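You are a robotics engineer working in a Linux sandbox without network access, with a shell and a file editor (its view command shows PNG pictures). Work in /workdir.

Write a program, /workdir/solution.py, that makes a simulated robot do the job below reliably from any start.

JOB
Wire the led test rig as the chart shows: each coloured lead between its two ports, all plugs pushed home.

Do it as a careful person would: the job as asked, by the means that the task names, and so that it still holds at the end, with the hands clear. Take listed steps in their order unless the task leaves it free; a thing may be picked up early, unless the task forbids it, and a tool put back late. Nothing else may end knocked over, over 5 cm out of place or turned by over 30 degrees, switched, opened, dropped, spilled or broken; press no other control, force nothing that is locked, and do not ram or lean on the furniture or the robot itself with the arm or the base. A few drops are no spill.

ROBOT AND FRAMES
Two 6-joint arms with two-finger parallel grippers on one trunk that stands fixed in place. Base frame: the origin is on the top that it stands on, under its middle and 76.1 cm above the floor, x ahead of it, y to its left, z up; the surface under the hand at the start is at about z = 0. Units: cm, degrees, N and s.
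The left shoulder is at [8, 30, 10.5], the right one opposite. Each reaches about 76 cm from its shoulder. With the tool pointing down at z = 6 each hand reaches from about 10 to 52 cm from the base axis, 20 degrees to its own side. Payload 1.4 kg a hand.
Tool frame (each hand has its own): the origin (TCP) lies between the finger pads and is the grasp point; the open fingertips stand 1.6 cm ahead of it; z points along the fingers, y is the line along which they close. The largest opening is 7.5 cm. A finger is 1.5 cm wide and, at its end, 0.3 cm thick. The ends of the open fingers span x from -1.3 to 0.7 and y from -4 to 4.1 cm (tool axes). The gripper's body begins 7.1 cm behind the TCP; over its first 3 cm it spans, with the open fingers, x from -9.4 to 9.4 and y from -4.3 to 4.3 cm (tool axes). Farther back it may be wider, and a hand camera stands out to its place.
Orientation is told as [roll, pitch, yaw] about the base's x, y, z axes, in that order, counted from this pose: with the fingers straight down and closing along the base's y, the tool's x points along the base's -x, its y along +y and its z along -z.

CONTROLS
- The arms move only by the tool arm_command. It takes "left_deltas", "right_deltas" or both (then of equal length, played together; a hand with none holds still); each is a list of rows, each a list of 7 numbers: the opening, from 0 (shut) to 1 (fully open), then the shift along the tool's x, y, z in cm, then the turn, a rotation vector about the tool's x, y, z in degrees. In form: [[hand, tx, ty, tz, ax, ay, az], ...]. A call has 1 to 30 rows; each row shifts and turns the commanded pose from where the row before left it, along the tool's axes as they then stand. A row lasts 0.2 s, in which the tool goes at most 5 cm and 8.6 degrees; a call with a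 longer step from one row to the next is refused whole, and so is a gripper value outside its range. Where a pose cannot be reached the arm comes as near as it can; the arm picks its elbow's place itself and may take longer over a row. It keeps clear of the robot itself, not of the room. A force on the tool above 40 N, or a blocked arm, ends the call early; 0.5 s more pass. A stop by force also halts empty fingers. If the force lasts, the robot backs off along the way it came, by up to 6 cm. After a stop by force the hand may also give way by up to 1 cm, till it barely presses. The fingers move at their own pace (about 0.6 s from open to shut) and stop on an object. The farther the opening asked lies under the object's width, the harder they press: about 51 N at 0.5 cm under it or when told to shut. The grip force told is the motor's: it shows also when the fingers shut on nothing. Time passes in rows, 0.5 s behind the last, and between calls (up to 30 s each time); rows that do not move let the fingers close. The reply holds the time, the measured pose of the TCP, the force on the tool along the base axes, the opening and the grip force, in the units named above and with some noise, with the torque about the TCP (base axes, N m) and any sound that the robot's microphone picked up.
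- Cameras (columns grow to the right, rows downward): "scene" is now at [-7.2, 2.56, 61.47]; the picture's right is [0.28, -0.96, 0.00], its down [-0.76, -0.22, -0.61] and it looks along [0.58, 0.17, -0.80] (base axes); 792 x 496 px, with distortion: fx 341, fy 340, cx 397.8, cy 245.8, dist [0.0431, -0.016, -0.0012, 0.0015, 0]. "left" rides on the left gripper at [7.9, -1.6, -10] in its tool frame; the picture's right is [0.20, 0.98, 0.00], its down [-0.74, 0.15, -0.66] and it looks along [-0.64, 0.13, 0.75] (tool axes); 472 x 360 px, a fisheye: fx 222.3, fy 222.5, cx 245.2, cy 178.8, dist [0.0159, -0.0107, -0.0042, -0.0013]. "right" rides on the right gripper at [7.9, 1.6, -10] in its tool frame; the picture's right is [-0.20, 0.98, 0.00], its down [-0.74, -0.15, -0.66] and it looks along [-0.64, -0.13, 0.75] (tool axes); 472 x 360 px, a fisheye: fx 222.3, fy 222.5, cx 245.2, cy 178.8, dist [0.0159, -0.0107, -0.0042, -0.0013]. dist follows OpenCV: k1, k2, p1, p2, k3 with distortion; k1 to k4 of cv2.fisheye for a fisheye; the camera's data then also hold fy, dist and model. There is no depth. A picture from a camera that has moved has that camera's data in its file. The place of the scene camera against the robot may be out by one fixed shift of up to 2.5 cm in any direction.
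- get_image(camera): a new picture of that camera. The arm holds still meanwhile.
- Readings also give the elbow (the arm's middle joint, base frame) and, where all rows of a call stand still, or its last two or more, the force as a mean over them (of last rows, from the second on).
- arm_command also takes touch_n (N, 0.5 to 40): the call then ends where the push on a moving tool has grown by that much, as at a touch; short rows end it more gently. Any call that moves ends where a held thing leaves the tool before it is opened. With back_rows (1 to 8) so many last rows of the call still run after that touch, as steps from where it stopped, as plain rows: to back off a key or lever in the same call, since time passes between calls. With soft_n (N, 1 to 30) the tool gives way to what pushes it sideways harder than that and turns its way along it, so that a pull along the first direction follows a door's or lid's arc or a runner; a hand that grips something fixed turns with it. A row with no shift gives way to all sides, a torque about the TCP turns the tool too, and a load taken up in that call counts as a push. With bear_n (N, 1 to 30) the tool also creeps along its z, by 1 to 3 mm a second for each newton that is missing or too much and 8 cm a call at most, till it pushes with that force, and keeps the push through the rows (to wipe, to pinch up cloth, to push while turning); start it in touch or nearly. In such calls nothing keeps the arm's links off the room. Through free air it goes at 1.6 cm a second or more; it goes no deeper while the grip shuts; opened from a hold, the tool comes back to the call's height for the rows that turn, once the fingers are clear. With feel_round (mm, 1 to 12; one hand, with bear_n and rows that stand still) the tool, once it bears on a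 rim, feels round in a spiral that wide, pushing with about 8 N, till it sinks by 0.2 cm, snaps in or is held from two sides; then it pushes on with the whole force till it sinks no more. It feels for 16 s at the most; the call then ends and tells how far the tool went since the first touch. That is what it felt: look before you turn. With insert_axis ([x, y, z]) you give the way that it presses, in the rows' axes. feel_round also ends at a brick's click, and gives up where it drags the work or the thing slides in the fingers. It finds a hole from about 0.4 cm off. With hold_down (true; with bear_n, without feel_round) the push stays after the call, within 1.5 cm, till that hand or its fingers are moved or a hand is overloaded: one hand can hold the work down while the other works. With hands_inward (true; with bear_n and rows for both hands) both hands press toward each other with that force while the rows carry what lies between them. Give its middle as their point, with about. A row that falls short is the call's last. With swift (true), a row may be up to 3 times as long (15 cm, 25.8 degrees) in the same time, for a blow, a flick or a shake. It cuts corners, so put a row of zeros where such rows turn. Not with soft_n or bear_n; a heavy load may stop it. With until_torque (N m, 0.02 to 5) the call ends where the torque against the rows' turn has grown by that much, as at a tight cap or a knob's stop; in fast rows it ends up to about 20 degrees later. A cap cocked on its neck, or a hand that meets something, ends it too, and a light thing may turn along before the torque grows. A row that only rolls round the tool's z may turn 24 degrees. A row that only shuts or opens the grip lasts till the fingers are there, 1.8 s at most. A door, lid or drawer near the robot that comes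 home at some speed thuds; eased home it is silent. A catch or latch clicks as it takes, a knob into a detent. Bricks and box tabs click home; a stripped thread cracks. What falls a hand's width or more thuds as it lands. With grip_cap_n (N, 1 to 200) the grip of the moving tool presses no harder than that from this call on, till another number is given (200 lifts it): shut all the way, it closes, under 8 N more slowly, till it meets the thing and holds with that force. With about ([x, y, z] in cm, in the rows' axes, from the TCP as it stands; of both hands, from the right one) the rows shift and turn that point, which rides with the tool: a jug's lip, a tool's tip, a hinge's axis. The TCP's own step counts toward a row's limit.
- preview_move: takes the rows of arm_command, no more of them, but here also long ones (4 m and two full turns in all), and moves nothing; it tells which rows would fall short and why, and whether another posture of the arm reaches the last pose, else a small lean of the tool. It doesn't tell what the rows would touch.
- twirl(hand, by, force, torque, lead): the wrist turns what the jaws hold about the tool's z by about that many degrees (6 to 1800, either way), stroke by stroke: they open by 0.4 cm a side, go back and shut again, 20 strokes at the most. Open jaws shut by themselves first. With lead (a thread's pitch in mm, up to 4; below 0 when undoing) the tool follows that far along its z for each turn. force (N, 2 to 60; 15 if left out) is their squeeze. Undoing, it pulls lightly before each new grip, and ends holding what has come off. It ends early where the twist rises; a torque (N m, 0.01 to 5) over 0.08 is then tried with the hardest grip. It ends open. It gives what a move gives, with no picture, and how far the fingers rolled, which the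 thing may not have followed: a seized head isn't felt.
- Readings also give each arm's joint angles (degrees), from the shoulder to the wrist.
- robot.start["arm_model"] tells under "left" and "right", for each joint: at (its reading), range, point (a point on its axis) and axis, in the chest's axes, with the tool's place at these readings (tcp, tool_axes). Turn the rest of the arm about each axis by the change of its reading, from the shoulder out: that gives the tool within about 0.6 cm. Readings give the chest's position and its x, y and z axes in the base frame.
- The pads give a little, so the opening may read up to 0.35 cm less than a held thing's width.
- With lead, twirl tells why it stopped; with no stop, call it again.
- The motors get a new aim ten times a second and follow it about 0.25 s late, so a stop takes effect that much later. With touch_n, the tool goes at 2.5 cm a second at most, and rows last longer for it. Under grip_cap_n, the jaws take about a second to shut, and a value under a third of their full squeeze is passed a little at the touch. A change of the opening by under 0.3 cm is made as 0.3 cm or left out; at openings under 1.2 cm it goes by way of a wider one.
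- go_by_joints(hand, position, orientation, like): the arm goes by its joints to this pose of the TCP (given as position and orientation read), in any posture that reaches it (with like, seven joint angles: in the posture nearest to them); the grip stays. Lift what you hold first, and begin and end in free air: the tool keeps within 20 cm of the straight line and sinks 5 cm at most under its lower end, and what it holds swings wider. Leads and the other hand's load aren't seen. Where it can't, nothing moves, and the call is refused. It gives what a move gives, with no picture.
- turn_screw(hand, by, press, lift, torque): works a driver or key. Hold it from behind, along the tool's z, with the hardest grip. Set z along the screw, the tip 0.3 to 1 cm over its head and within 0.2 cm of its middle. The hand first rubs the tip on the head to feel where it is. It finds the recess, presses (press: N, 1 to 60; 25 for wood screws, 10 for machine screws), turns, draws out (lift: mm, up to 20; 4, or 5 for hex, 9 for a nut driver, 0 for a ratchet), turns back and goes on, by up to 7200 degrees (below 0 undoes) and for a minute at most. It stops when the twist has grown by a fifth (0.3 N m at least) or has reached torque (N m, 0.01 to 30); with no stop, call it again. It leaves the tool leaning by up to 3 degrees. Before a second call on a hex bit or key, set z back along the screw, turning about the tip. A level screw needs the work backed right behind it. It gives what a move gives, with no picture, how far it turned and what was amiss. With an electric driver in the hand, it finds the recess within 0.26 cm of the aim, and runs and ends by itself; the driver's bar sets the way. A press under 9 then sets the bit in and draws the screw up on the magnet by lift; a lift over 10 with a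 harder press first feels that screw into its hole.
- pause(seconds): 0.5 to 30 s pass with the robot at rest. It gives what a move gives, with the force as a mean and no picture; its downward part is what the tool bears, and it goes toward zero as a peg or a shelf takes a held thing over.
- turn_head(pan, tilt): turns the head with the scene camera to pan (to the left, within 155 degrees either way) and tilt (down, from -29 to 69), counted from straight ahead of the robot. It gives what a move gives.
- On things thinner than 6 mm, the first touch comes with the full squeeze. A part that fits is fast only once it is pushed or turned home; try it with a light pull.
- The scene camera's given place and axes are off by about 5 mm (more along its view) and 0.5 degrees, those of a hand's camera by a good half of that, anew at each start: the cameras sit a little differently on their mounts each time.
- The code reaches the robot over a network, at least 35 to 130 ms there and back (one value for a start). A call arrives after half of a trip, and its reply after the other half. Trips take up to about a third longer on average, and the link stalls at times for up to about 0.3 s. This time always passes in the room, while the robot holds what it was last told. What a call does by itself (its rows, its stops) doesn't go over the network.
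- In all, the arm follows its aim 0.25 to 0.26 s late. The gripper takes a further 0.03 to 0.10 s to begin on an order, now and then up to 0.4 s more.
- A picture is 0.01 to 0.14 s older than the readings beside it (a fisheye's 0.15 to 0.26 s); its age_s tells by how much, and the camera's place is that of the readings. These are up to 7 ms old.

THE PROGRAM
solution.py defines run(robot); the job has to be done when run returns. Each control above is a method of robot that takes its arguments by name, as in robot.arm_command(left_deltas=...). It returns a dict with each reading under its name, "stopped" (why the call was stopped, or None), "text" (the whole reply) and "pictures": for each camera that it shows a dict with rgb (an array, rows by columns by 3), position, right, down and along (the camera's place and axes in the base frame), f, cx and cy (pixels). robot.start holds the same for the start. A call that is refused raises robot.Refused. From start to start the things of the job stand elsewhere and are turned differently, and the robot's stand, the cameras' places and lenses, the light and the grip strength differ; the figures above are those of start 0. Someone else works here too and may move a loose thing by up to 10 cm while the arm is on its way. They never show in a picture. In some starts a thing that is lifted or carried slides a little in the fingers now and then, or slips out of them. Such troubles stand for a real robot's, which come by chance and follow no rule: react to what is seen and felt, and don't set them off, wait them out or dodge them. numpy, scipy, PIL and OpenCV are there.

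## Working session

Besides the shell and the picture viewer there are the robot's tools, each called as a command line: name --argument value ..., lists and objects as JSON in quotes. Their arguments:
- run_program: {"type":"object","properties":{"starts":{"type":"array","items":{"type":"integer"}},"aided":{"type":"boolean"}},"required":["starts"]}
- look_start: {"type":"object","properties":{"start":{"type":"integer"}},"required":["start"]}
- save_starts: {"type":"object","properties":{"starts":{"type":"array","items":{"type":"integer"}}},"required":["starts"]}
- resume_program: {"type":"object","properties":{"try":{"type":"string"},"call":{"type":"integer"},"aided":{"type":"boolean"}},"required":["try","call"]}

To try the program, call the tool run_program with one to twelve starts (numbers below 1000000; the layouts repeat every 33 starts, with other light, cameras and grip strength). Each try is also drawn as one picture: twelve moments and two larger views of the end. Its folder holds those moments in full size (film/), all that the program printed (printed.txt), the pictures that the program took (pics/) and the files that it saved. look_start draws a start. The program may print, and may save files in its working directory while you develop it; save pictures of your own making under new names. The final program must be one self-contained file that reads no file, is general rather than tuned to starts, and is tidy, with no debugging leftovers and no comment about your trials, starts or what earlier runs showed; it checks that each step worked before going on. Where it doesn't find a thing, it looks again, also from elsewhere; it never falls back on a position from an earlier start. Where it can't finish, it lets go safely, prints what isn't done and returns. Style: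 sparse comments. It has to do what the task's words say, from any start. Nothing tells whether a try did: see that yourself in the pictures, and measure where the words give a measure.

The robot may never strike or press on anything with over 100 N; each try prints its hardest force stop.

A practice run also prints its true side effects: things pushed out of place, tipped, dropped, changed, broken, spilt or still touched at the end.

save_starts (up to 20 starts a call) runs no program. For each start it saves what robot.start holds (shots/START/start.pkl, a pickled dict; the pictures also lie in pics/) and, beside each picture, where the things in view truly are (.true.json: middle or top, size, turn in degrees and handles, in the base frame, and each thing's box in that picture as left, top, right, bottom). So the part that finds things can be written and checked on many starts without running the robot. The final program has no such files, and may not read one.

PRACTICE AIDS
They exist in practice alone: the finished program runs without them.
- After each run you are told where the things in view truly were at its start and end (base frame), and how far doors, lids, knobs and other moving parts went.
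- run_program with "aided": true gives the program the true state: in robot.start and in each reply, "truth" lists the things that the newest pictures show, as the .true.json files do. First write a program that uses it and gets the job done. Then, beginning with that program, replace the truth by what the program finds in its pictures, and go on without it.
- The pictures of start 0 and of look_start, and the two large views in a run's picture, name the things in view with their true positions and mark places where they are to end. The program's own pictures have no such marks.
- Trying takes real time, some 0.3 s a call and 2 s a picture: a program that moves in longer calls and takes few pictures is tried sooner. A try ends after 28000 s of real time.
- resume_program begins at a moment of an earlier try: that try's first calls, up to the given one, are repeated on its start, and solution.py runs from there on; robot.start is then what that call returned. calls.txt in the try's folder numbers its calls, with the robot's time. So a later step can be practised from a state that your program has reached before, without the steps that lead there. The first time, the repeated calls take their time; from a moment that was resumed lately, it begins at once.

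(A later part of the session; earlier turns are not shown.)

View /workdir/v/a.png

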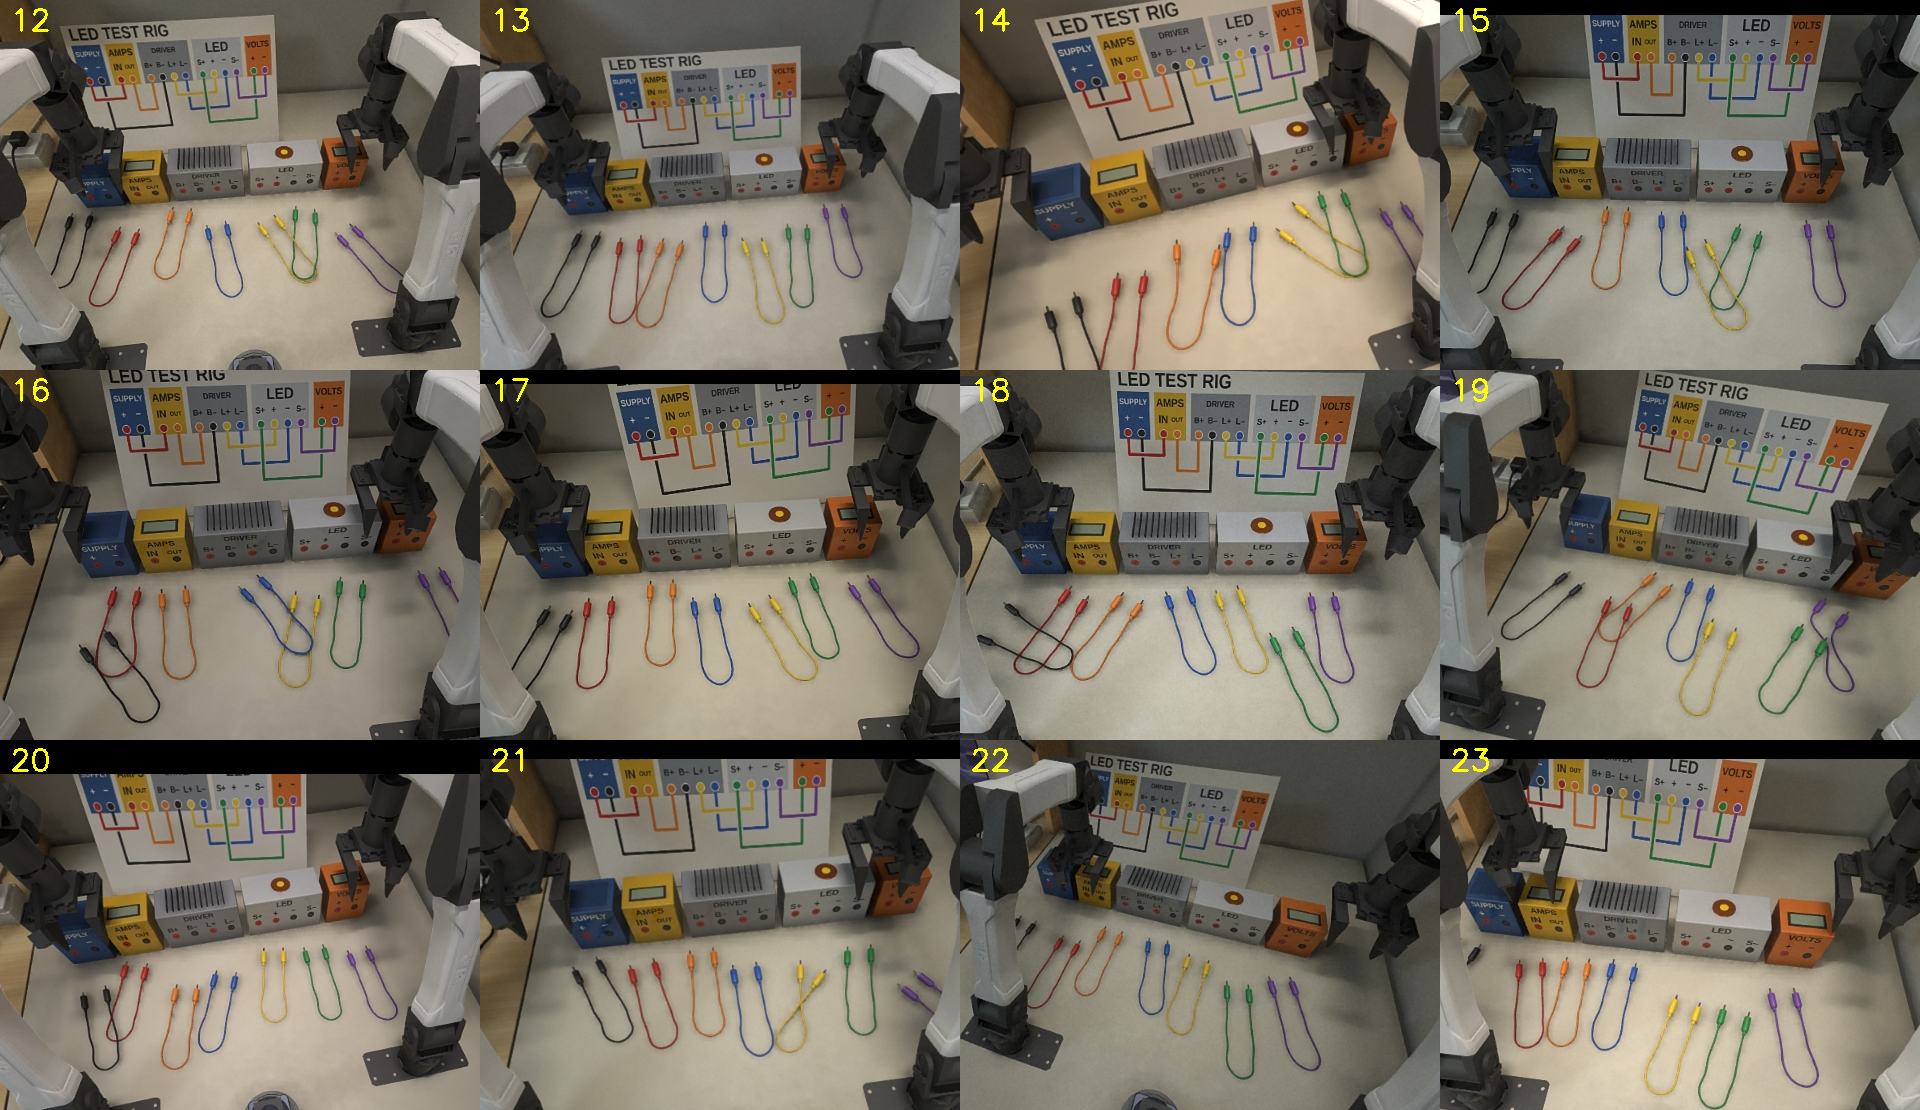

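View /workdir/v/b.png

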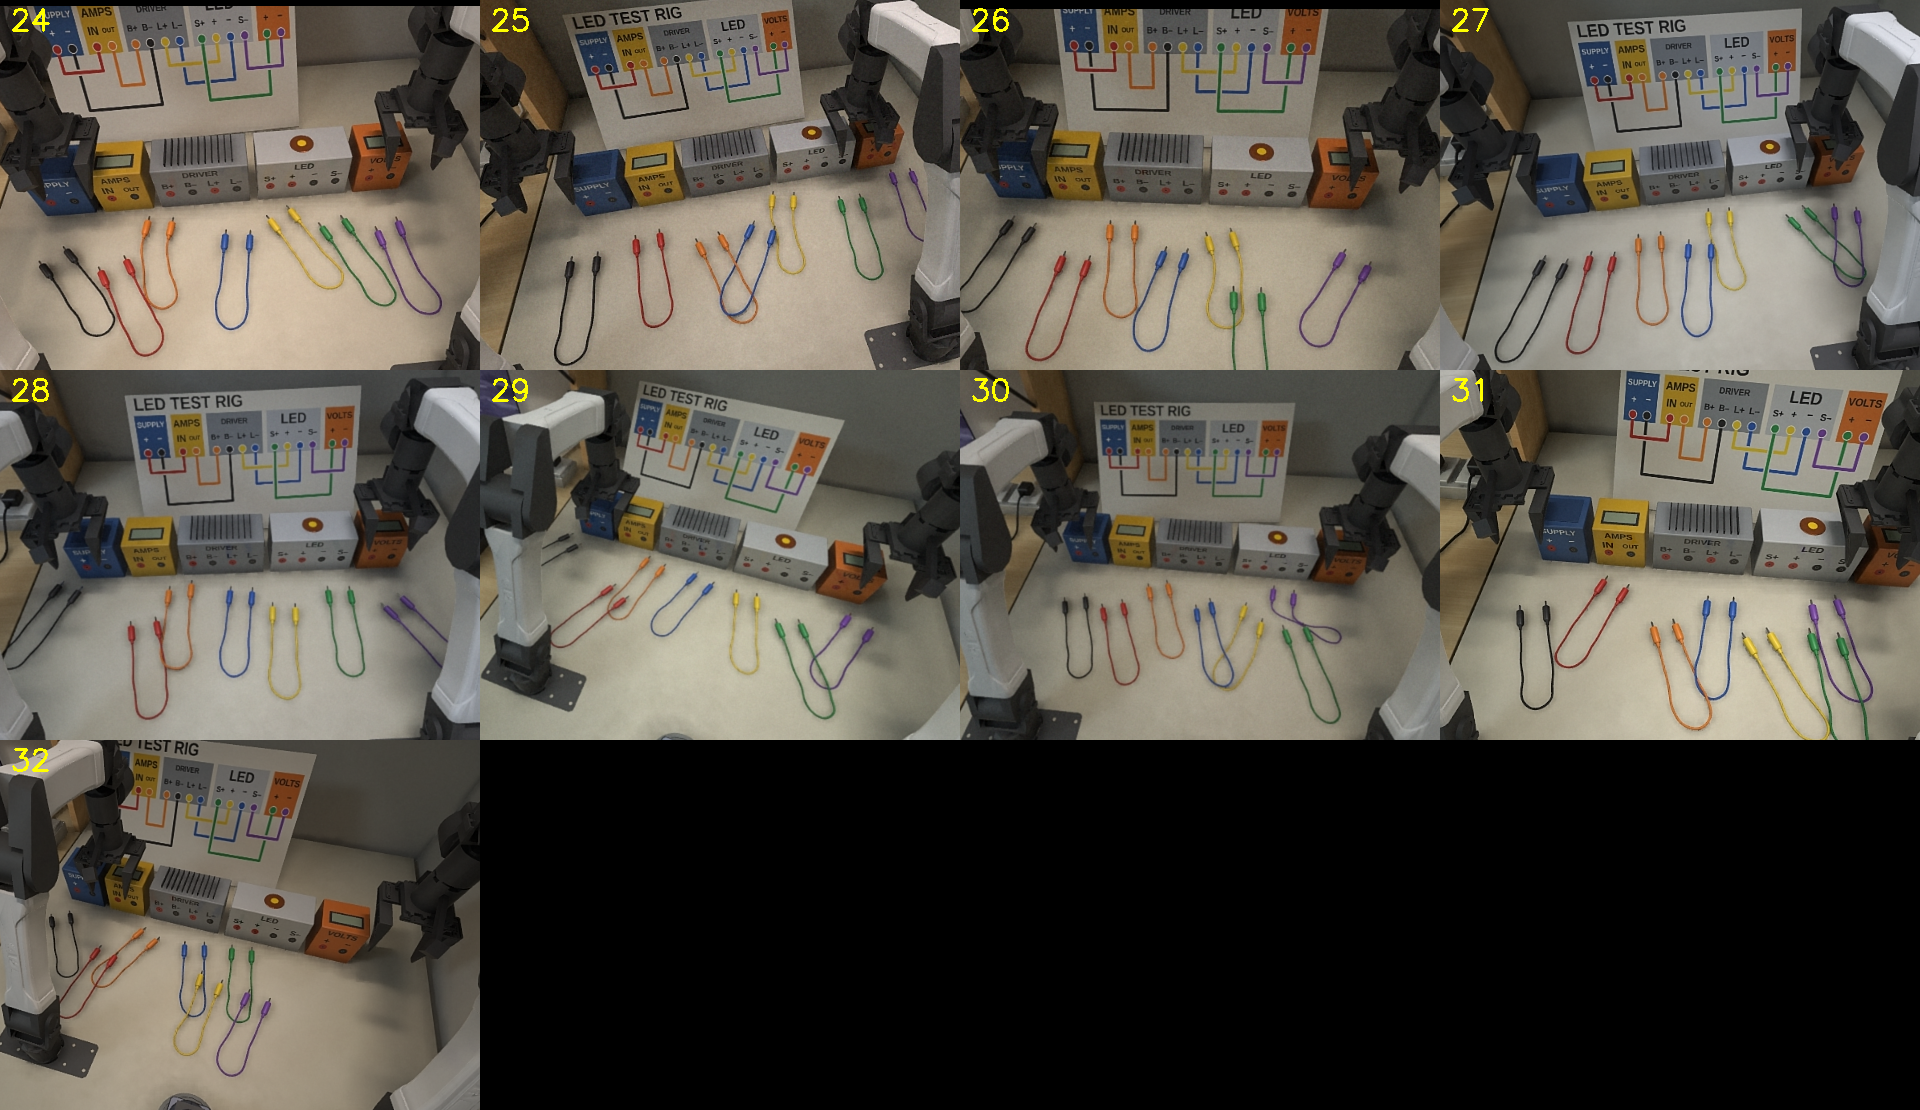

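```bash
cd /workdir; python3 -c "
import cv2, numpy as np,pickle,json,glob
im=cv2.imread('shots/9/pics/000_scene.png')[0:260,220:620]
a=cv2.resize(im,None,fx=3,fy=3,interpolation=cv2.INTER_CUBIC)
b=np.hstack([cv2.imread('shots/9/pics/000_left.png'),cv2.imread('shots/9/pics/000_right.png')])
b=cv2.resize(b,(1200,int(360*1200/944)),interpolation=cv2.INTER_CUBIC)
cv2.imwrite('v/a.png',np.vstack([a,b]))
names={}
for f in glob.glob('shots/*/pics/*.true.json'):
    for t in json.load(open(f))['things']:
        names.setdefault(t['name'],[]).append((f,t))
for k,v in names.items(): print(k,len(v),v[0])
for i in range(33):
    d=pickle.load(open(f'shots/{i}/start.pkl','rb')); c=d['pictures']['scene']; l=d['pictures']['left'];r=d['pictures']['right']
    print(i,c['position'],c['rgb'].shape,c['f'],'|',l['rgb'].shape,l['f'],l['cx'],l['cy'],r['f'],d['left_position'],d['chest position'])
"
```

```text
black test lead 99 ('shots/3/pics/000_scene.true.json', {'name': 'black test lead', 'centre': [26.3, 31.5, 0.3], 'corners': [[34.3, 30.9, 0.6], [33.3, 35.4, 0.6], [19.8, 31.7, 0.2], [20.6, 28.5, 0.2]], 'top_z': 0.6, 'box': [296, 268, 330, 324]})
black test plug 198 ('shots/3/pics/000_scene.true.json', {'name': 'black test plug', 'centre': [35.9, 36.0, 0.6], 'size': [1.3, 1.3, 5.0], 'yaw': -77.0, 'tilt': 90, 'foot_top_z': [0.0, 1.3], 'box': [310, 253, 317, 268]})
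red test lead 99 ('shots/3/pics/000_scene.true.json', {'name': 'red test lead', 'centre': [25.8, 20.6, 0.4], 'corners': [[33.8, 21.9, 0.7], [32.3, 24.2, 0.6], [19.6, 20.0, 0.2], [20.8, 17.0, 0.2]], 'top_z': 0.7, 'box': [344, 279, 367, 337]})
red test plug 198 ('shots/3/pics/000_scene.true.json', {'name': 'red test plug', 'centre': [34.9, 24.8, 0.6], 'size': [1.3, 1.3, 5.0], 'yaw': -78.0, 'tilt': 90, 'foot_top_z': [0.0, 1.3], 'box': [349, 265, 356, 282]})
orange test lead 99 ('shots/3/pics/000_scene.true.json', {'name': 'orange test lead', 'centre': [25.5, 17.5, 0.4], 'corners': [[34.5, 16.4, 0.6], [20.8, 21.4, 0.6], [19.2, 18.3, 0.5], [30.4, 12.2, 0.6]], 'top_z': 0.6, 'box': [343, 282, 396, 339]})
orange test plug 198 ('shots/3/pics/000_scene.true.json', {'name': 'orange test plug', 'centre': [36.9, 15.5, 0.6], 'size': [1.3, 1.3, 5.0], 'yaw': -109.0, 'tilt': 90, 'foot_top_z': [0.0, 1.3], 'box': [383, 269, 397, 283]})
blue test lead 99 ('shots/3/pics/000_scene.true.json', {'name': 'blue test lead', 'centre': [25.0, 3.4, 0.3], 'corners': [[32.9, 1.7, 0.6], [32.5, 6.3, 0.6], [18.7, 4.0, 0.2], [19.3, 1.0, 0.2]], 'top_z': 0.6, 'box': [412, 299, 443, 365]})
blue test plug 198 ('shots/3/pics/000_scene.true.json', {'name': 'blue test plug', 'centre': [35.1, 6.5, 0.6], 'size': [1.3, 1.3, 5.0], 'yaw': -85.0, 'tilt': 90, 'foot_top_z': [0.0, 1.3], 'box': [420, 281, 428, 300]})
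yellow test lead 99 ('shots/3/pics/000_scene.true.json', {'name': 'yellow test lead', 'centre': [23.9, -8.5, 0.4], 'corners': [[32.0, -9.0, 0.6], [30.9, -4.5, 0.6], [17.9, -8.2, 0.5], [18.5, -11.7, 0.4]], 'top_z': 0.6, 'box': [468, 318, 501, 388]})
yellow test plug 198 ('shots/3/pics/000_scene.true.json', {'name': 'yellow test plug', 'centre': [33.5, -3.9, 0.6], 'size': [1.3, 1.3, 5.0], 'yaw': -77.0, 'tilt': 90, 'foot_top_z': [0.0, 1.3], 'box': [464, 297, 471, 318]})
green test lead 99 ('shots/3/pics/000_scene.true.json', {'name': 'green test lead', 'centre': [20.6, -12.0, 0.3], 'corners': [[28.7, -11.6, 0.7], [14.9, -8.9, 0.2], [14.3, -12.1, 0.2], [27.6, -16.2, 0.6]], 'top_z': 0.7, 'box': [478, 335, 524, 409]})
0 [-7.2   2.56 61.47] (496, 792, 3) 341.0 | (360, 472, 3) 222.3 245.2 178.8 222.3 [39.97, 29.31, 11.63] [0.01, 0.01, 10.49]
1 [-6.44  1.35 62.09] (496, 792, 3) 360.9 | (360, 472, 3) 222.3 245.2 178.8 222.3 [39.93, 29.24, 11.44] [0.01, 0.01, 10.48]
2 [-7.76  2.21 60.8 ] (496, 792, 3) 313.7 | (360, 472, 3) 222.3 245.2 178.8 222.3 [39.89, 29.27, 11.59] [-0.01, 0.01, 10.5]
3 [-6.71  2.66 62.08] (496, 792, 3) 307.1 | (360, 472, 3) 222.3 245.2 178.8 222.3 [40.02, 29.24, 11.58] [-0.01, -0.0, 10.5]
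4 [-7.27  1.15 61.08] (496, 792, 3) 367.9 | (360, 472, 3) 222.3 245.2 178.8 222.3 [39.99, 29.2, 11.43] [0.0, 0.01, 10.5]
5 [-7.05 -0.39 61.24] (496, 792, 3) 314.8 | (360, 472, 3) 222.3 245.2 178.8 222.3 [40.02, 29.18, 11.69] [-0.01, 0.01, 10.48]
6 [-8.42  3.05 60.45] (496, 792, 3) 336.7 | (360, 472, 3) 222.3 245.2 178.8 222.3 [39.92, 29.27, 11.54] [0.01, -0.0, 10.51]
7 [-8.    1.52 60.42] (496, 792, 3) 324.0 | (360, 472, 3) 222.3 245.2 178.8 222.3 [40.06, 29.27, 12.01] [0.0, -0.01, 10.49]
8 [-6.77  1.22 61.64] (496, 792, 3) 376.5 | (360, 472, 3) 222.3 245.2 178.8 222.3 [39.84, 29.32, 11.49] [0.01, -0.0, 10.51]
9 [-7.26  0.78 61.05] (496, 792, 3) 390.2 | (360, 472, 3) 222.3 245.2 178.8 222.3 [39.98, 29.13, 11.46] [0.0, 0.02, 10.49]
10 [-6.95  1.07 61.42] (496, 792, 3) 411.9 | (360, 472, 3) 222.3 245.2 178.8 222.3 [39.93, 29.16, 12.05] [-0.0, 0.01, 10.5]
11 [-7.12 -1.16 61.23] (496, 792, 3) 361.7 | (360, 472, 3) 222.3 245.2 178.8 222.3 [39.89, 29.25, 11.73] [-0.0, -0.01, 10.51]
12 [-7.59 -0.83 60.72] (496, 792, 3) 309.8 | (360, 472, 3) 222.3 245.2 178.8 222.3 [39.91, 29.21, 11.47] [0.01, -0.0, 10.49]
13 [-6.44 -1.13 62.05] (496, 792, 3) 303.8 | (360, 472, 3) 222.3 245.2 178.8 222.3 [40.07, 29.18, 11.85] [-0.01, 0.0, 10.48]
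14 [-7.45 -2.84 61.3 ] (496, 792, 3) 389.4 | (360, 472, 3) 222.3 245.2 178.8 222.3 [39.78, 29.25, 11.51] [-0.01, 0.02, 10.49]
15 [-7.82  0.12 60.47] (496, 792, 3) 353.0 | (360, 472, 3) 222.3 245.2 178.8 222.3 [40.04, 29.11, 11.74] [0.0, 0.02, 10.5]
16 [-6.95 -1.14 61.43] (496, 792, 3) 386.4 | (360, 472, 3) 222.3 245.2 178.8 222.3 [39.99, 29.16, 12.3] [0.0, -0.03, 10.5]
17 [-7.77 -0.77 60.54] (496, 792, 3) 372.5 | (360, 472, 3) 222.3 245.2 178.8 222.3 [39.94, 29.19, 11.59] [-0.01, 0.01, 10.49]
18 [-7.260e+00 -4.000e-02  6.101e+01] (496, 792, 3) 381.3 | (360, 472, 3) 222.3 245.2 178.8 222.3 [39.9, 29.31, 11.6] [0.0, -0.0, 10.5]
19 [-7.14  2.02 61.38] (496, 792, 3) 350.8 | (360, 472, 3) 222.3 245.2 178.8 222.3 [40.01, 29.25, 11.48] [0.01, -0.0, 10.5]
20 [-8.71 -1.52 59.85] (496, 792, 3) 313.1 | (360, 472, 3) 222.3 245.2 178.8 222.3 [39.77, 29.25, 11.54] [0.02, -0.01, 10.52]
21 [-7.9  -1.18 60.46] (496, 792, 3) 379.9 | (360, 472, 3) 222.3 245.2 178.8 222.3 [39.95, 29.26, 11.48] [-0.01, 0.02, 10.49]
22 [-7.03  3.02 61.83] (496, 792, 3) 305.9 | (360, 472, 3) 222.3 245.2 178.8 222.3 [39.82, 29.27, 11.55] [-0.01, 0.01, 10.5]
23 [-7.93  1.07 60.43] (496, 792, 3) 369.0 | (360, 472, 3) 222.3 245.2 178.8 222.3 [39.97, 29.25, 12.13] [-0.01, -0.02, 10.5]
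24 [-7.54 -0.83 60.76] (496, 792, 3) 395.3 | (360, 472, 3) 222.3 245.2 178.8 222.3 [40.01, 29.15, 11.56] [0.02, -0.0, 10.5]
25 [-6.68 -2.3  62.  ] (496, 792, 3) 359.7 | (360, 472, 3) 222.3 245.2 178.8 222.3 [39.59, 29.28, 11.92] [0.0, 0.0, 10.5]
26 [-7.51  0.44 60.77] (496, 792, 3) 411.9 | (360, 472, 3) 222.3 245.2 178.8 222.3 [40.05, 29.17, 11.49] [0.02, -0.0, 10.49]
27 [-7.   -1.38 61.41] (496, 792, 3) 354.5 | (360, 472, 3) 222.3 245.2 178.8 222.3 [40.0, 29.13, 11.54] [0.0, 0.01, 10.48]
28 [-6.57 -0.42 61.8 ] (496, 792, 3) 363.2 | (360, 472, 3) 222.3 245.2 178.8 222.3 [39.99, 29.21, 11.31] [-0.0, -0.02, 10.5]
29 [-7.2   3.02 61.64] (496, 792, 3) 313.6 | (360, 472, 3) 222.3 245.2 178.8 222.3 [39.88, 29.31, 11.59] [0.02, -0.01, 10.51]
30 [-6.53  0.97 61.91] (496, 792, 3) 322.6 | (360, 472, 3) 222.3 245.2 178.8 222.3 [40.07, 29.17, 11.54] [-0.01, 0.01, 10.49]
31 [-6.84  1.02 61.54] (496, 792, 3) 411.6 | (360, 472, 3) 222.3 245.2 178.8 222.3 [40.02, 29.22, 11.52] [-0.02, 0.0, 10.49]
32 [-8.01  2.44 60.63] (496, 792, 3) 321.4 | (360, 472, 3) 222.3 245.2 178.8 222.3 [39.84, 29.14, 11.5] [0.0, -0.0, 10.51]
```

View /workdir/v/a.png

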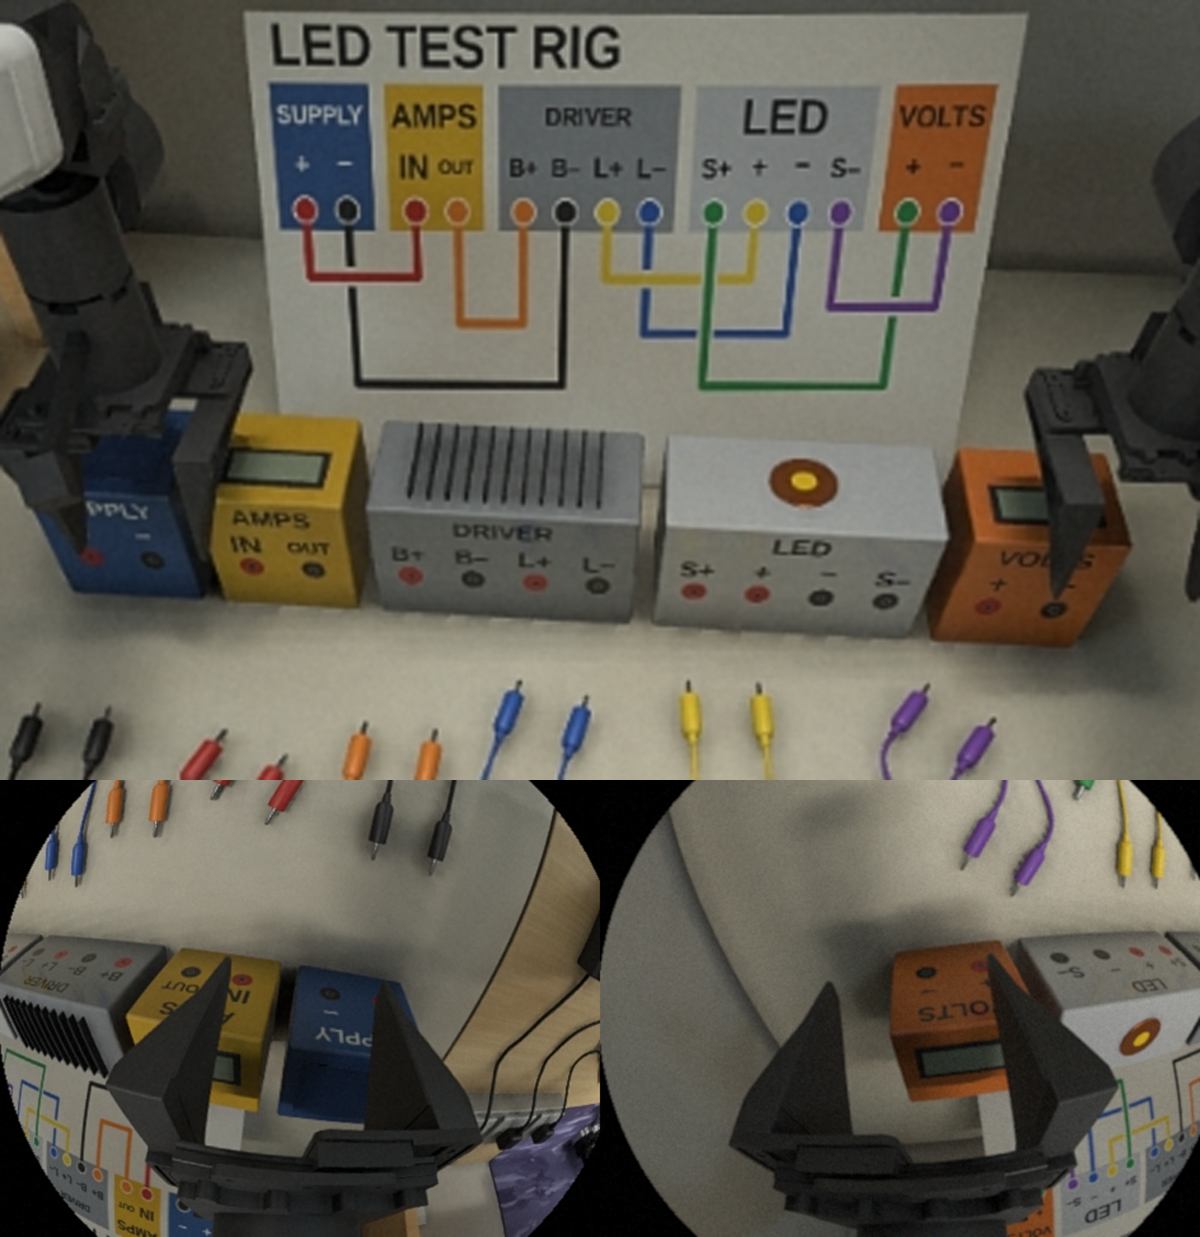

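```bash
cd /workdir
cat > xlib.py <<'E'
import numpy as np, cv2, pickle, time
from scipy.spatial.transform import Rotation as Rot
R0=np.diag([-1.,1,-1])
def rpy(o): return Rot.from_euler('xyz',o,degrees=True).as_matrix()@R0
def torpy(R): return Rot.from_matrix(R@R0).as_euler('xyz',degrees=True)
class X:
    def __init__(s,robot):
        s.r=robot; s.last=robot.start; s.log=[]
        s.cmd={h:list(s.pose(h)) for h in('left','right')}
        s.grip={h:min(1,s.last[h+'_grip_width']/7.5) for h in s.cmd}
    def pose(s,h): return np.array(s.last[h+'_position']),rpy(s.last[h+'_orientation'])
    def note(s,tag,r,h=None):
        s.last={**s.last,**r}; s.log.append((tag,r,{k:[v[0].copy(),v[1].copy()] for k,v in s.cmd.items()}))
        if h: print(tag,'t',r['t'],'cmd',s.cmd[h][0].round(2),torpy(s.cmd[h][1]).round(1),'got',r[h+'_position'],r[h+'_orientation'],'F',r[h+'_ft_force'],'w',r[h+'_grip_width'],r[h+'_grasp_force'],r['stopped'],list(r.get('pictures',{})))
        return r
    def rows(s,h,p,R,g,step=3.,still=0,n=None):
        p0,Ra=s.cmd[h]; rv=Rot.from_matrix(Ra.T@R).as_rotvec()
        n=n or max(1,int(np.ceil(max(np.linalg.norm(p-p0)/step,np.degrees(np.linalg.norm(rv))/7))))
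        out=[];Rc=Ra
        for i in range(n):
            out.append([g,*(Rc.T@(p-p0)/n),*np.degrees(rv/n)]); Rc=Rc@Rot.from_rotvec(rv/n).as_matrix()
        return [[float(v) for v in r] for r in out]+[[g,0,0,0,0,0,0]]*still
    def go(s,h,p=None,o=None,g=None,step=3.,still=0,n=None,tag='go',**kw):
        p=s.cmd[h][0] if p is None else np.array(p,float); R=s.cmd[h][1] if o is None else rpy(o)
        if g is not None: s.grip[h]=g
        r=s.r.arm_command(**{h+'_deltas':s.rows(h,p,R,s.grip[h],step,still,n)},**kw)
        s.cmd[h]=[p,R]
        return s.note(tag,r,h)
    def pic(s,c,tag='pic'):
        r=s.r.get_image(camera=c); s.note(tag,r); return r['pictures'][c]
    def save(s): pickle.dump(s.log,open('log.pkl','wb'))
E
cat > e1.py <<'E'
def run(robot):
    x=X(robot)
    t=time.time()
    r=x.go('left',[35,25,18],[0,-20,0],g=1); print(r['text'],time.time()-t); print([k for k in r])
    print(r.get('truth'))
    for i in range(2): x.go('left',n=1)
    x.go('right',[32,-30,20],[0,0,0],g=0)
    t=time.time(); x.pic('right'); print(time.time()-t, x.last['text'])
    x.pic('scene')
    x.go('left',[36,12,14],[0,-20,0],g=1); x.pic('left')
    x.go('left',[38,12,8],[0,-20,0],g=.3); x.pic('left')
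    x.go('left',[40,12,5],[0,-20,0],g=.17); x.pic('left'); x.pic('scene')
    for d in [[0,.1,0]]*6+[[0,-.1,0]]*6+[[0,0,.1]]*6+[[0,0,-.1]]*6+[[.1,0,0]]*5+[[-.1,0,0]]*5:
        x.go('left',x.cmd['left'][0]+d)
    x.go('left',[35,12,12],[0,-20,0],g=1)
    x.go('right',[35,-10,10],[0,-20,60],g=0);x.pic('right');x.pic('scene')
    x.save()
E
cat xlib.py e1.py > solution.py
```

```text
(no output)
```

run_program --starts '[0]' --aided true

```text
start 0: the program ran to its end; ended at 41 s after 51 calls; force stops 0; side effects: none; picture: runs/004_start0/film.png
truly, at the start (base frame, cm): black test lead middle [26.9, 41.1, 0.3]; black test plug middle [37.4, 39.5, 0.6], turned -111.0 degrees; black test plug middle [35.8, 35.2, 0.6], turned -111.0 degrees; red test lead middle [22.6, 32.8, 0.3]; red test plug middle [32.8, 29.9, 0.6], turned -119.0 degrees; red test plug middle [30.5, 25.9, 0.6], turned -119.0 degrees; orange test lead middle [25.4, 22.3, 0.3]; orange test plug middle [35.8, 20.0, 0.6], turned -116.0 degrees; orange test plug middle [33.8, 15.8, 0.6], turned -116.0 degrees; blue test lead middle [27.4, 13.3, 0.3]; blue test plug middle [37.5, 10.1, 0.6], turned -120.0 degrees; blue test plug middle [35.2, 6.1, 0.6], turned -120.0 degrees; yellow test lead middle [23.3, 3.3, 0.3]; yellow test plug middle [33.5, 0.6, 0.6], turned -117.0 degrees; yellow test plug middle [31.4, -3.5, 0.6], turned -117.0 degrees; green test lead middle [30.1, -7.0, 0.3]
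truly, at the end (base frame, cm): black test lead middle [26.9, 41.1, 0.3]; black test plug middle [37.4, 39.5, 0.6], turned -111.0 degrees; black test plug middle [35.8, 35.2, 0.6], turned -111.0 degrees; red test lead middle [22.6, 32.8, 0.3]; red test plug middle [32.8, 29.9, 0.6], turned -119.0 degrees; red test plug middle [30.5, 25.9, 0.6], turned -119.0 degrees; orange test lead middle [25.4, 22.3, 0.3]; orange test plug middle [35.8, 20.0, 0.6], turned -116.0 degrees; orange test plug middle [33.8, 15.8, 0.6], turned -116.0 degrees; blue test lead middle [27.4, 13.3, 0.3]; blue test plug middle [37.5, 10.1, 0.6], turned -120.0 degrees; blue test plug middle [35.2, 6.1, 0.6], turned -120.0 degrees; yellow test lead middle [23.3, 3.3, 0.3]; yellow test plug middle [33.5, 0.6, 0.6], turned -117.0 degrees; yellow test plug middle [31.4, -3.5, 0.6], turned -117.0 degrees; green test lead middle [30.1, -7.0, 0.3]
0] F [-2.9, 2.8, -0.3] w 1.31 0.0 None []
go t 23.6 cmd [40.  12.   5.6] [  0. -20.   0.] got [39.84, 12.16, 5.6] [-0.1, -20.3, 0.0] F [-2.8, 0.4, -0.6] w 1.31 0.1 None []
go t 24.4 cmd [40.  12.   5.5] [  0. -20.   0.] got [39.84, 12.15, 5.6] [-0.1, -20.3, 0.0] F [-2.7, 1.4, -1.1] w 1.31 0.1 None []
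go t 25.2 cmd [40.  12.   5.4] [  0. -20.   0.] got [39.84, 12.14, 5.6] [-0.1, -20.3, 0.0] F [-2.0, 1.7, -1.2] w 1.31 0.0 None []
go t 26.1 cmd [40.  12.   5.3] [  0. -20.   0.] got [39.85, 12.11, 5.62] [-0.1, -20.3, 0.0] F [-1.8, 1.1, -0.2] w 1.31 0.0 None []
go t 26.9 cmd [40.  12.   5.2] [  0. -20.   0.] got [39.85, 12.1, 5.61] [-0.1, -20.3, 0.0] F [-1.2, 1.1, -0.4] w 1.31 0.1 None []
go t 27.7 cmd [40.  12.   5.1] [  0. -20.   0.] got [39.87, 12.12, 5.61] [-0.1, -20.3, 0.0] F [-2.1, 1.0, 0.3] w 1.31 0.1 None []
go t 28.5 cmd [40. 12.  5.] [  0. -20.   0.] got [39.87, 12.13, 5.6] [-0.1, -20.3, 0.0] F [-1.5, 0.6, 0.1] w 1.31 0.0 None []
go t 29.3 cmd [40.1 12.   5. ] [  0. -20.   0.] got [39.87, 12.13, 5.6] [-0.1, -20.3, 0.0] F [-1.8, 1.8, 0.7] w 1.31 0.0 None []
go t 30.1 cmd [40.2 12.   5. ] [  0. -20.   0.] got [39.9, 12.16, 5.59] [-0.1, -20.3, 0.1] F [-1.7, 1.3, 1.3] w 1.31 0.0 None []
go t 30.9 cmd [40.3 12.   5. ] [  0. -20.   0.] got [39.88, 12.2, 5.51] [-0.1, -20.3, 0.1] F [-3.6, 2.0, -0.6] w 1.31 0.1 None []
go t 31.8 cmd [40.4 12.   5. ] [  0. -20.   0.] got [39.88, 12.18, 5.4] [0.1, -20.1, 0.0] F [-3.0, 1.9, -0.9] w 1.31 0.0 None []
go t 32.6 cmd [40.5 12.   5. ] [  0. -20.   0.] got [39.91, 12.23, 5.38] [0.1, -20.1, 0.1] F [-3.7, 2.4, -0.7] w 1.31 0.0 None []
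go t 33.4 cmd [40.4 12.   5. ] [  0. -20.   0.] got [39.91, 12.22, 5.33] [0.1, -20.0, 0.1] F [-3.9, 2.1, -0.7] w 1.31 0.0 None []
go t 34.2 cmd [40.3 12.   5. ] [  0. -20.   0.] got [39.91, 12.22, 5.34] [0.1, -20.0, 0.1] F [-1.7, 1.6, 0.2] w 1.31 0.1 None []
go t 35.0 cmd [40.2 12.   5. ] [  0. -20.   0.] got [39.9, 12.18, 5.34] [0.1, -20.0, 0.0] F [-1.9, 0.6, -0.2] w 1.31 0.0 None []
go t 35.8 cmd [40.1 12.   5. ] [  0. -20.   0.] got [39.89, 12.15, 5.32] [0.1, -20.0, 0.0] F [-1.7, -0.1, 0.4] w 1.31 0.0 None []
go t 36.6 cmd [40. 12.  5.] [  0. -20.   0.] got [39.88, 12.14, 5.33] [0.1, -20.0, 0.0] F [0.8, 0.3, 0.5] w 1.31 0.1 None []
go t 37.9 cmd [35. 12. 12.] [  0. -20.   0.] got [35.39, 11.76, 10.81] [-0.2, -19.3, -0.9] F [1.0, 1.0, -2.1] w 7.51 0.1 None []
go t 40.3 cmd [ 35. -10.  10.] [  0. -20.  60.] got [37.43, -10.14, 8.16] [-0.4, -19.7, 58.1] F [-0.2, 0.5, 2.3] w 0.0 37.8 None []
```

```bash
cd /workdir; ls -R runs/004_start0 | head -50; cut -c1-220 runs/004_start0/printed.txt | head -75; head -8 runs/004_start0/calls.txt | cut -c1-200
```

```text
runs/004_start0:
calls.txt
film
film.png
log.pkl
pics
printed.txt
solution.py

runs/004_start0/film:
00_0s.png
01_4s.png
02_9s.png
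03_9s.png
04_14s.png
05_20s.png
06_25s.png
07_31s.png
08_37s.png
09_37s.png
10_41s.png
11_41s.png

runs/004_start0/pics:
000_left.json
000_left.png
000_right.json
000_right.png
000_scene.json
000_scene.png
005_right.json
005_right.png
006_scene.json
006_scene.png
008_left.json
008_left.png
010_left.json
010_left.png
012_left.json
012_left.png
013_scene.json
013_scene.png
055_right.json
055_right.png
056_scene.json
056_scene.png
go t 1.4 cmd [35. 25. 18.] [  0. -20.   0.] got [34.7, 25.03, 17.91] [-0.8, -18.1, -1.0] F [2.3, -0.2, 1.8] w 7.51 0.0 None []
t: 1.4
left_position: [34.7, 25.03, 17.91]
left_orientation: [-0.8, -18.1, -1.0]
left_ft_force: [2.3, -0.2, 1.8]
left_ft_torque: [0.0, 0.04, -0.05]
left_grip_width: 7.51
left_grasp_force: 0.0
left_joint angles: [9.7, -1.9, 0.0, 93.7, 70.1, 91.9, 8.3]
left_elbow: [7.11, 29.81, 36.9]
right_position: [39.94, -29.3, 12.25]
right_orientation: [1.0, 0.5, -0.4]
right_ft_force: [-0.1, 0.1, -0.1]
right_ft_torque: [-0.01, 0.0, 0.01]
right_grip_width: 7.51
right_grasp_force: 0.1
right_joint angles: [0.5, 25.5, 0.0, 73.9, 81.0, 89.0, 1.0]
right_elbow: [19.41, -29.92, 34.31]
left joints allow a turn about the tool's z of: [130.0, -110.0]
chest position: [0.01, 0.01, 10.49]
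chest axes: [[1.0, 0.0, 0.0], [0.0, 1.0, 0.0], [0.0, 0.0, 1.0]]
head pan, tilt: [16.2, 52.8] 1.3207063674926758
['stopped', 'text', 't', 'left_position', 'left_orientation', 'left_ft_force', 'left_ft_torque', 'left_grip_width', 'left_grasp_force', 'left_joint angles', 'left_elbow', 'right_position', 'right_orientation', 'right_ft_
[{'name': 'black test lead', 'centre': [26.9, 41.1, 0.3], 'corners': [[35.0, 40.4, 0.6], [21.7, 44.8, 0.2], [20.6, 41.8, 0.2], [33.4, 36.1, 0.6]], 'top_z': 0.6}, {'name': 'black test plug', 'centre': [37.4, 39.5, 0.6], '
go t 2.2 cmd [35. 25. 18.] [  0. -20.   0.] got [34.88, 25.05, 17.85] [-0.7, -18.6, -0.5] F [3.8, 0.4, 1.7] w 7.51 0.0 None []
go t 3.0 cmd [35. 25. 18.] [  0. -20.   0.] got [34.88, 25.05, 17.85] [-0.6, -18.6, -0.5] F [2.9, 0.2, 2.8] w 7.51 0.1 None []
go t 4.3 cmd [ 32. -30.  20.] [0. 0. 0.] got [35.55, -29.41, 16.96] [1.0, -1.3, -0.5] F [3.2, -0.3, 2.4] w 0.0 37.8 None []
1.115159511566162 taken
go t 6.1 cmd [36. 12. 14.] [  0. -20.   0.] got [35.07, 12.47, 13.67] [0.2, -18.0, -1.6] F [-4.2, 3.1, -1.9] w 7.51 0.1 None []
go t 7.5 cmd [38. 12.  8.] [  0. -20.   0.] got [37.51, 12.0, 8.82] [-0.4, -19.7, 0.2] F [-0.6, -0.6, 1.5] w 2.21 0.0 None []
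go t 8.6 cmd [40. 12.  5.] [  0. -20.   0.] got [39.72, 11.8, 5.99] [-0.3, -20.3, 0.6] F [-0.1, -1.0, 1.8] w 1.31 0.2 None []
go t 9.6 cmd [40.  12.1  5. ] [  0. -20.   0.] got [39.92, 11.76, 6.03] [-0.5, -20.7, 0.5] F [-0.8, -1.5, 1.3] w 1.31 0.0 None []
go t 10.5 cmd [40.  12.2  5. ] [  0. -20.   0.] got [39.96, 11.82, 6.0] [-0.5, -20.7, 0.5] F [-0.1, -1.1, 1.9] w 1.31 0.0 None []
go t 11.4 cmd [40.  12.3  5. ] [  0. -20.   0.] got [39.95, 11.91, 5.88] [-0.4, -20.6, 0.4] F [1.1, -1.1, 2.0] w 1.31 0.1 None []
go t 12.2 cmd [40.  12.4  5. ] [  0. -20.   0.] got [39.9, 12.06, 5.77] [-0.3, -20.4, 0.3] F [1.2, -1.2, 1.6] w 1.31 0.0 None []
go t 13.0 cmd [40.  12.5  5. ] [  0. -20.   0.] got [39.94, 12.26, 5.69] [-0.2, -20.4, 0.3] F [1.3, -1.6, 1.3] w 1.31 0.2 None []
go t 13.8 cmd [40.  12.6  5. ] [  0. -20.   0.] got [39.87, 12.31, 5.6] [-0.1, -20.3, 0.2] F [0.7, -1.9, 1.5] w 1.31 0.0 None []
go t 14.6 cmd [40.  12.5  5. ] [  0. -20.   0.] got [39.89, 12.3, 5.59] [-0.1, -20.4, 0.2] F [-0.3, -0.6, 1.4] w 1.31 0.0 None []
go t 15.5 cmd [40.  12.4  5. ] [  0. -20.   0.] got [39.87, 12.28, 5.58] [-0.1, -20.3, 0.2] F [0.7, -0.5, 1.8] w 1.31 0.1 None []
go t 16.3 cmd [40.  12.3  5. ] [  0. -20.   0.] got [39.87, 12.28, 5.57] [-0.1, -20.3, 0.2] F [0.6, -0.5, 0.8] w 1.31 0.1 None []
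go t 17.1 cmd [40.  12.2  5. ] [  0. -20.   0.] got [39.87, 12.26, 5.56] [-0.1, -20.3, 0.1] F [-0.7, -0.5, 0.1] w 1.31 0.2 None []
go t 17.9 cmd [40.  12.1  5. ] [  0. -20.   0.] got [39.85, 12.24, 5.56] [-0.1, -20.3, 0.1] F [0.1, -1.0, 1.2] w 1.31 0.0 None []
go t 18.7 cmd [40. 12.  5.] [  0. -20.   0.] got [39.83, 12.19, 5.57] [-0.1, -20.3, 0.0] F [-1.6, 1.0, 0.8] w 1.31 0.0 None []
go t 19.5 cmd [40.  12.   5.1] [  0. -20.   0.] got [39.83, 12.19, 5.57] [-0.1, -20.3, 0.0] F [-1.5, 1.6, 0.0] w 1.31 0.0 None []
go t 20.4 cmd [40.  12.   5.2] [  0. -20.   0.] got [39.83, 12.2, 5.57] [-0.1, -20.3, 0.0] F [-2.2, 1.3, -0.9] w 1.31 0.1 None []
go t 21.2 cmd [40.  12.   5.3] [  0. -20.   0.] got [39.84, 12.2, 5.58] [-0.1, -20.3, 0.0] F [-1.6, 1.8, 0.0] w 1.31 0.1 None []
go t 22.0 cmd [40.  12.   5.4] [  0. -20.   0.] got [39.84, 12.19, 5.58] [-0.1, -20.3, 0.0] F [-1.9, 1.6, 0.0] w 1.31 0.1 None []
go t 22.8 cmd [40.  12.   5.5] [  0. -20.   0.] got [39.85, 12.19, 5.59] [-0.1, -20.3, 0.0] F [-2.9, 2.8, -0.3] w 1.31 0.0 None []
go t 23.6 cmd [40.  12.   5.6] [  0. -20.   0.] got [39.84, 12.16, 5.6] [-0.1, -20.3, 0.0] F [-2.8, 0.4, -0.6] w 1.31 0.1 None []
go t 24.4 cmd [40.  12.   5.5] [  0. -20.   0.] got [39.84, 12.15, 5.6] [-0.1, -20.3, 0.0] F [-2.7, 1.4, -1.1] w 1.31 0.1 None []
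go t 25.2 cmd [40.  12.   5.4] [  0. -20.   0.] got [39.84, 12.14, 5.6] [-0.1, -20.3, 0.0] F [-2.0, 1.7, -1.2] w 1.31 0.0 None []
go t 26.1 cmd [40.  12.   5.3] [  0. -20.   0.] got [39.85, 12.11, 5.62] [-0.1, -20.3, 0.0] F [-1.8, 1.1, -0.2] w 1.31 0.0 None []
go t 26.9 cmd [40.  12.   5.2] [  0. -20.   0.] got [39.85, 12.1, 5.61] [-0.1, -20.3, 0.0] F [-1.2, 1.1, -0.4] w 1.31 0.1 None []
go t 27.7 cmd [40.  12.   5.1] [  0. -20.   0.] got [39.87, 12.12, 5.61] [-0.1, -20.3, 0.0] F [-2.1, 1.0, 0.3] w 1.31 0.1 None []
go t 28.5 cmd [40. 12.  5.] [  0. -20.   0.] got [39.87, 12.13, 5.6] [-0.1, -20.3, 0.0] F [-1.5, 0.6, 0.1] w 1.31 0.0 None []
go t 29.3 cmd [40.1 12.   5. ] [  0. -20.   0.] got [39.87, 12.13, 5.6] [-0.1, -20.3, 0.0] F [-1.8, 1.8, 0.7] w 1.31 0.0 None []
go t 30.1 cmd [40.2 12.   5. ] [  0. -20.   0.] got [39.9, 12.16, 5.59] [-0.1, -20.3, 0.1] F [-1.7, 1.3, 1.3] w 1.31 0.0 None []
go t 30.9 cmd [40.3 12.   5. ] [  0. -20.   0.] got [39.88, 12.2, 5.51] [-0.1, -20.3, 0.1] F [-3.6, 2.0, -0.6] w 1.31 0.1 None []
go t 31.8 cmd [40.4 12.   5. ] [  0. -20.   0.] got [39.88, 12.18, 5.4] [0.1, -20.1, 0.0] F [-3.0, 1.9, -0.9] w 1.31 0.0 None []
go t 32.6 cmd [40.5 12.   5. ] [  0. -20.   0.] got [39.91, 12.23, 5.38] [0.1, -20.1, 0.1] F [-3.7, 2.4, -0.7] w 1.31 0.0 None []
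go t 33.4 cmd [40.4 12.   5. ] [  0. -20.   0.] got [39.91, 12.22, 5.33] [0.1, -20.0, 0.1] F [-3.9, 2.1, -0.7] w 1.31 0.0 None []
go t 34.2 cmd [40.3 12.   5. ] [  0. -20.   0.] got [39.91, 12.22, 5.34] [0.1, -20.0, 0.1] F [-1.7, 1.6, 0.2] w 1.31 0.1 None []
go t 35.0 cmd [40.2 12.   5. ] [  0. -20.   0.] got [39.9, 12.18, 5.34] [0.1, -20.0, 0.0] F [-1.9, 0.6, -0.2] w 1.31 0.0 None []
go t 35.8 cmd [40.1 12.   5. ] [  0. -20.   0.] got [39.89, 12.15, 5.32] [0.1, -20.0, 0.0] F [-1.7, -0.1, 0.4] w 1.31 0.0 None []
go t 36.6 cmd [40. 12.  5.] [  0. -20.   0.] got [39.88, 12.14, 5.33] [0.1, -20.0, 0.0] F [0.8, 0.3, 0.5] w 1.31 0.1 None []
go t 37.9 cmd [35. 12. 12.] [  0. -20.   0.] got [35.39, 11.76, 10.81] [-0.2, -19.3, -0.9] F [1.0, 1.0, -2.1] w 7.51 0.1 None []
go t 40.3 cmd [ 35. -10.  10.] [  0. -20.  60.] got [37.43, -10.14, 8.16] [-0.4, -19.7, 58.1] F [-0.2, 0.5, 2.3] w 0.0 37.8 None []
1 1.4 s arm_command
2 2.2 s arm_command
3 3.0 s arm_command
4 4.3 s arm_command
5 4.4 s get_image
6 4.5 s get_image
7 6.1 s arm_command
8 6.2 s get_image
```

```bash
cd /workdir; python3 -c "
import pickle,cv2,numpy as np
L=pickle.load(open('runs/004_start0/log.pkl','rb'))
print(L[3][1]['text'][:2000].split('chest')[0]); print(L[-3][1]['text'].split('right_position')[1].split('chest')[0]); print(L[4][1].keys())
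p='runs/004_start0/pics/'
f=lambda n: cv2.resize(cv2.imread(p+n),None,fx=1.6,fy=1.6,interpolation=cv2.INTER_CUBIC)
a=np.vstack([np.hstack([f('008_left.png'),f('010_left.png')]),np.hstack([f('012_left.png'),f('055_right.png')])])
b=np.hstack([cv2.imread(p+'013_scene.png'),cv2.imread(p+'056_scene.png')])[:400,:a.shape[1]]
cv2.imwrite('v/a.png',np.vstack([a,b]))
"
```

```text
t: 4.3
left_position: [34.87, 25.04, 17.84]
left_orientation: [-0.6, -18.6, -0.5]
left_ft_force: [1.9, 0.7, 2.7]
left_ft_torque: [-0.03, 0.11, -0.06]
left_grip_width: 7.51
left_grasp_force: 0.1
left_joint angles: [9.7, -1.9, 0.0, 93.9, 69.6, 92.3, 8.8]
left_elbow: [7.11, 29.81, 36.9]
right_position: [35.55, -29.41, 16.96]
right_orientation: [1.0, -1.3, -0.5]
right_ft_force: [3.2, -0.3, 2.4]
right_ft_torque: [0.01, -0.06, -0.01]
right_grip_width: 0.0
right_grasp_force: 37.8
right_joint angles: [0.5, 14.7, 0.0, 77.6, 86.4, 89.1, 1.0]
right_elbow: [14.69, -29.9, 36.01]
right hand out of reach, approached as far as the arm can: row 3 (row 3: joint 4 at its end (1 is at the shoulder); short by 1.0 cm and 0.0 degrees)
right joints allow a turn about the tool's z of: [120.0, -120.0]

: [37.43, -10.14, 8.16]
right_orientation: [-0.4, -19.7, 58.1]
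right_ft_force: [-0.2, 0.5, 2.3]
right_ft_torque: [-0.11, 0.05, -0.04]
right_grip_width: 0.0
right_grasp_force: 37.8
right_joint angles: [31.4, 14.4, 0.0, 97.8, 49.9, 81.6, -25.3]
right_elbow: [13.29, -25.51, 36.12]
right joints allow a turn about the tool's z of: [150.0, -90.0]

dict_keys(['stopped', 'text', 'taken', 'truth', 'pictures'])
```

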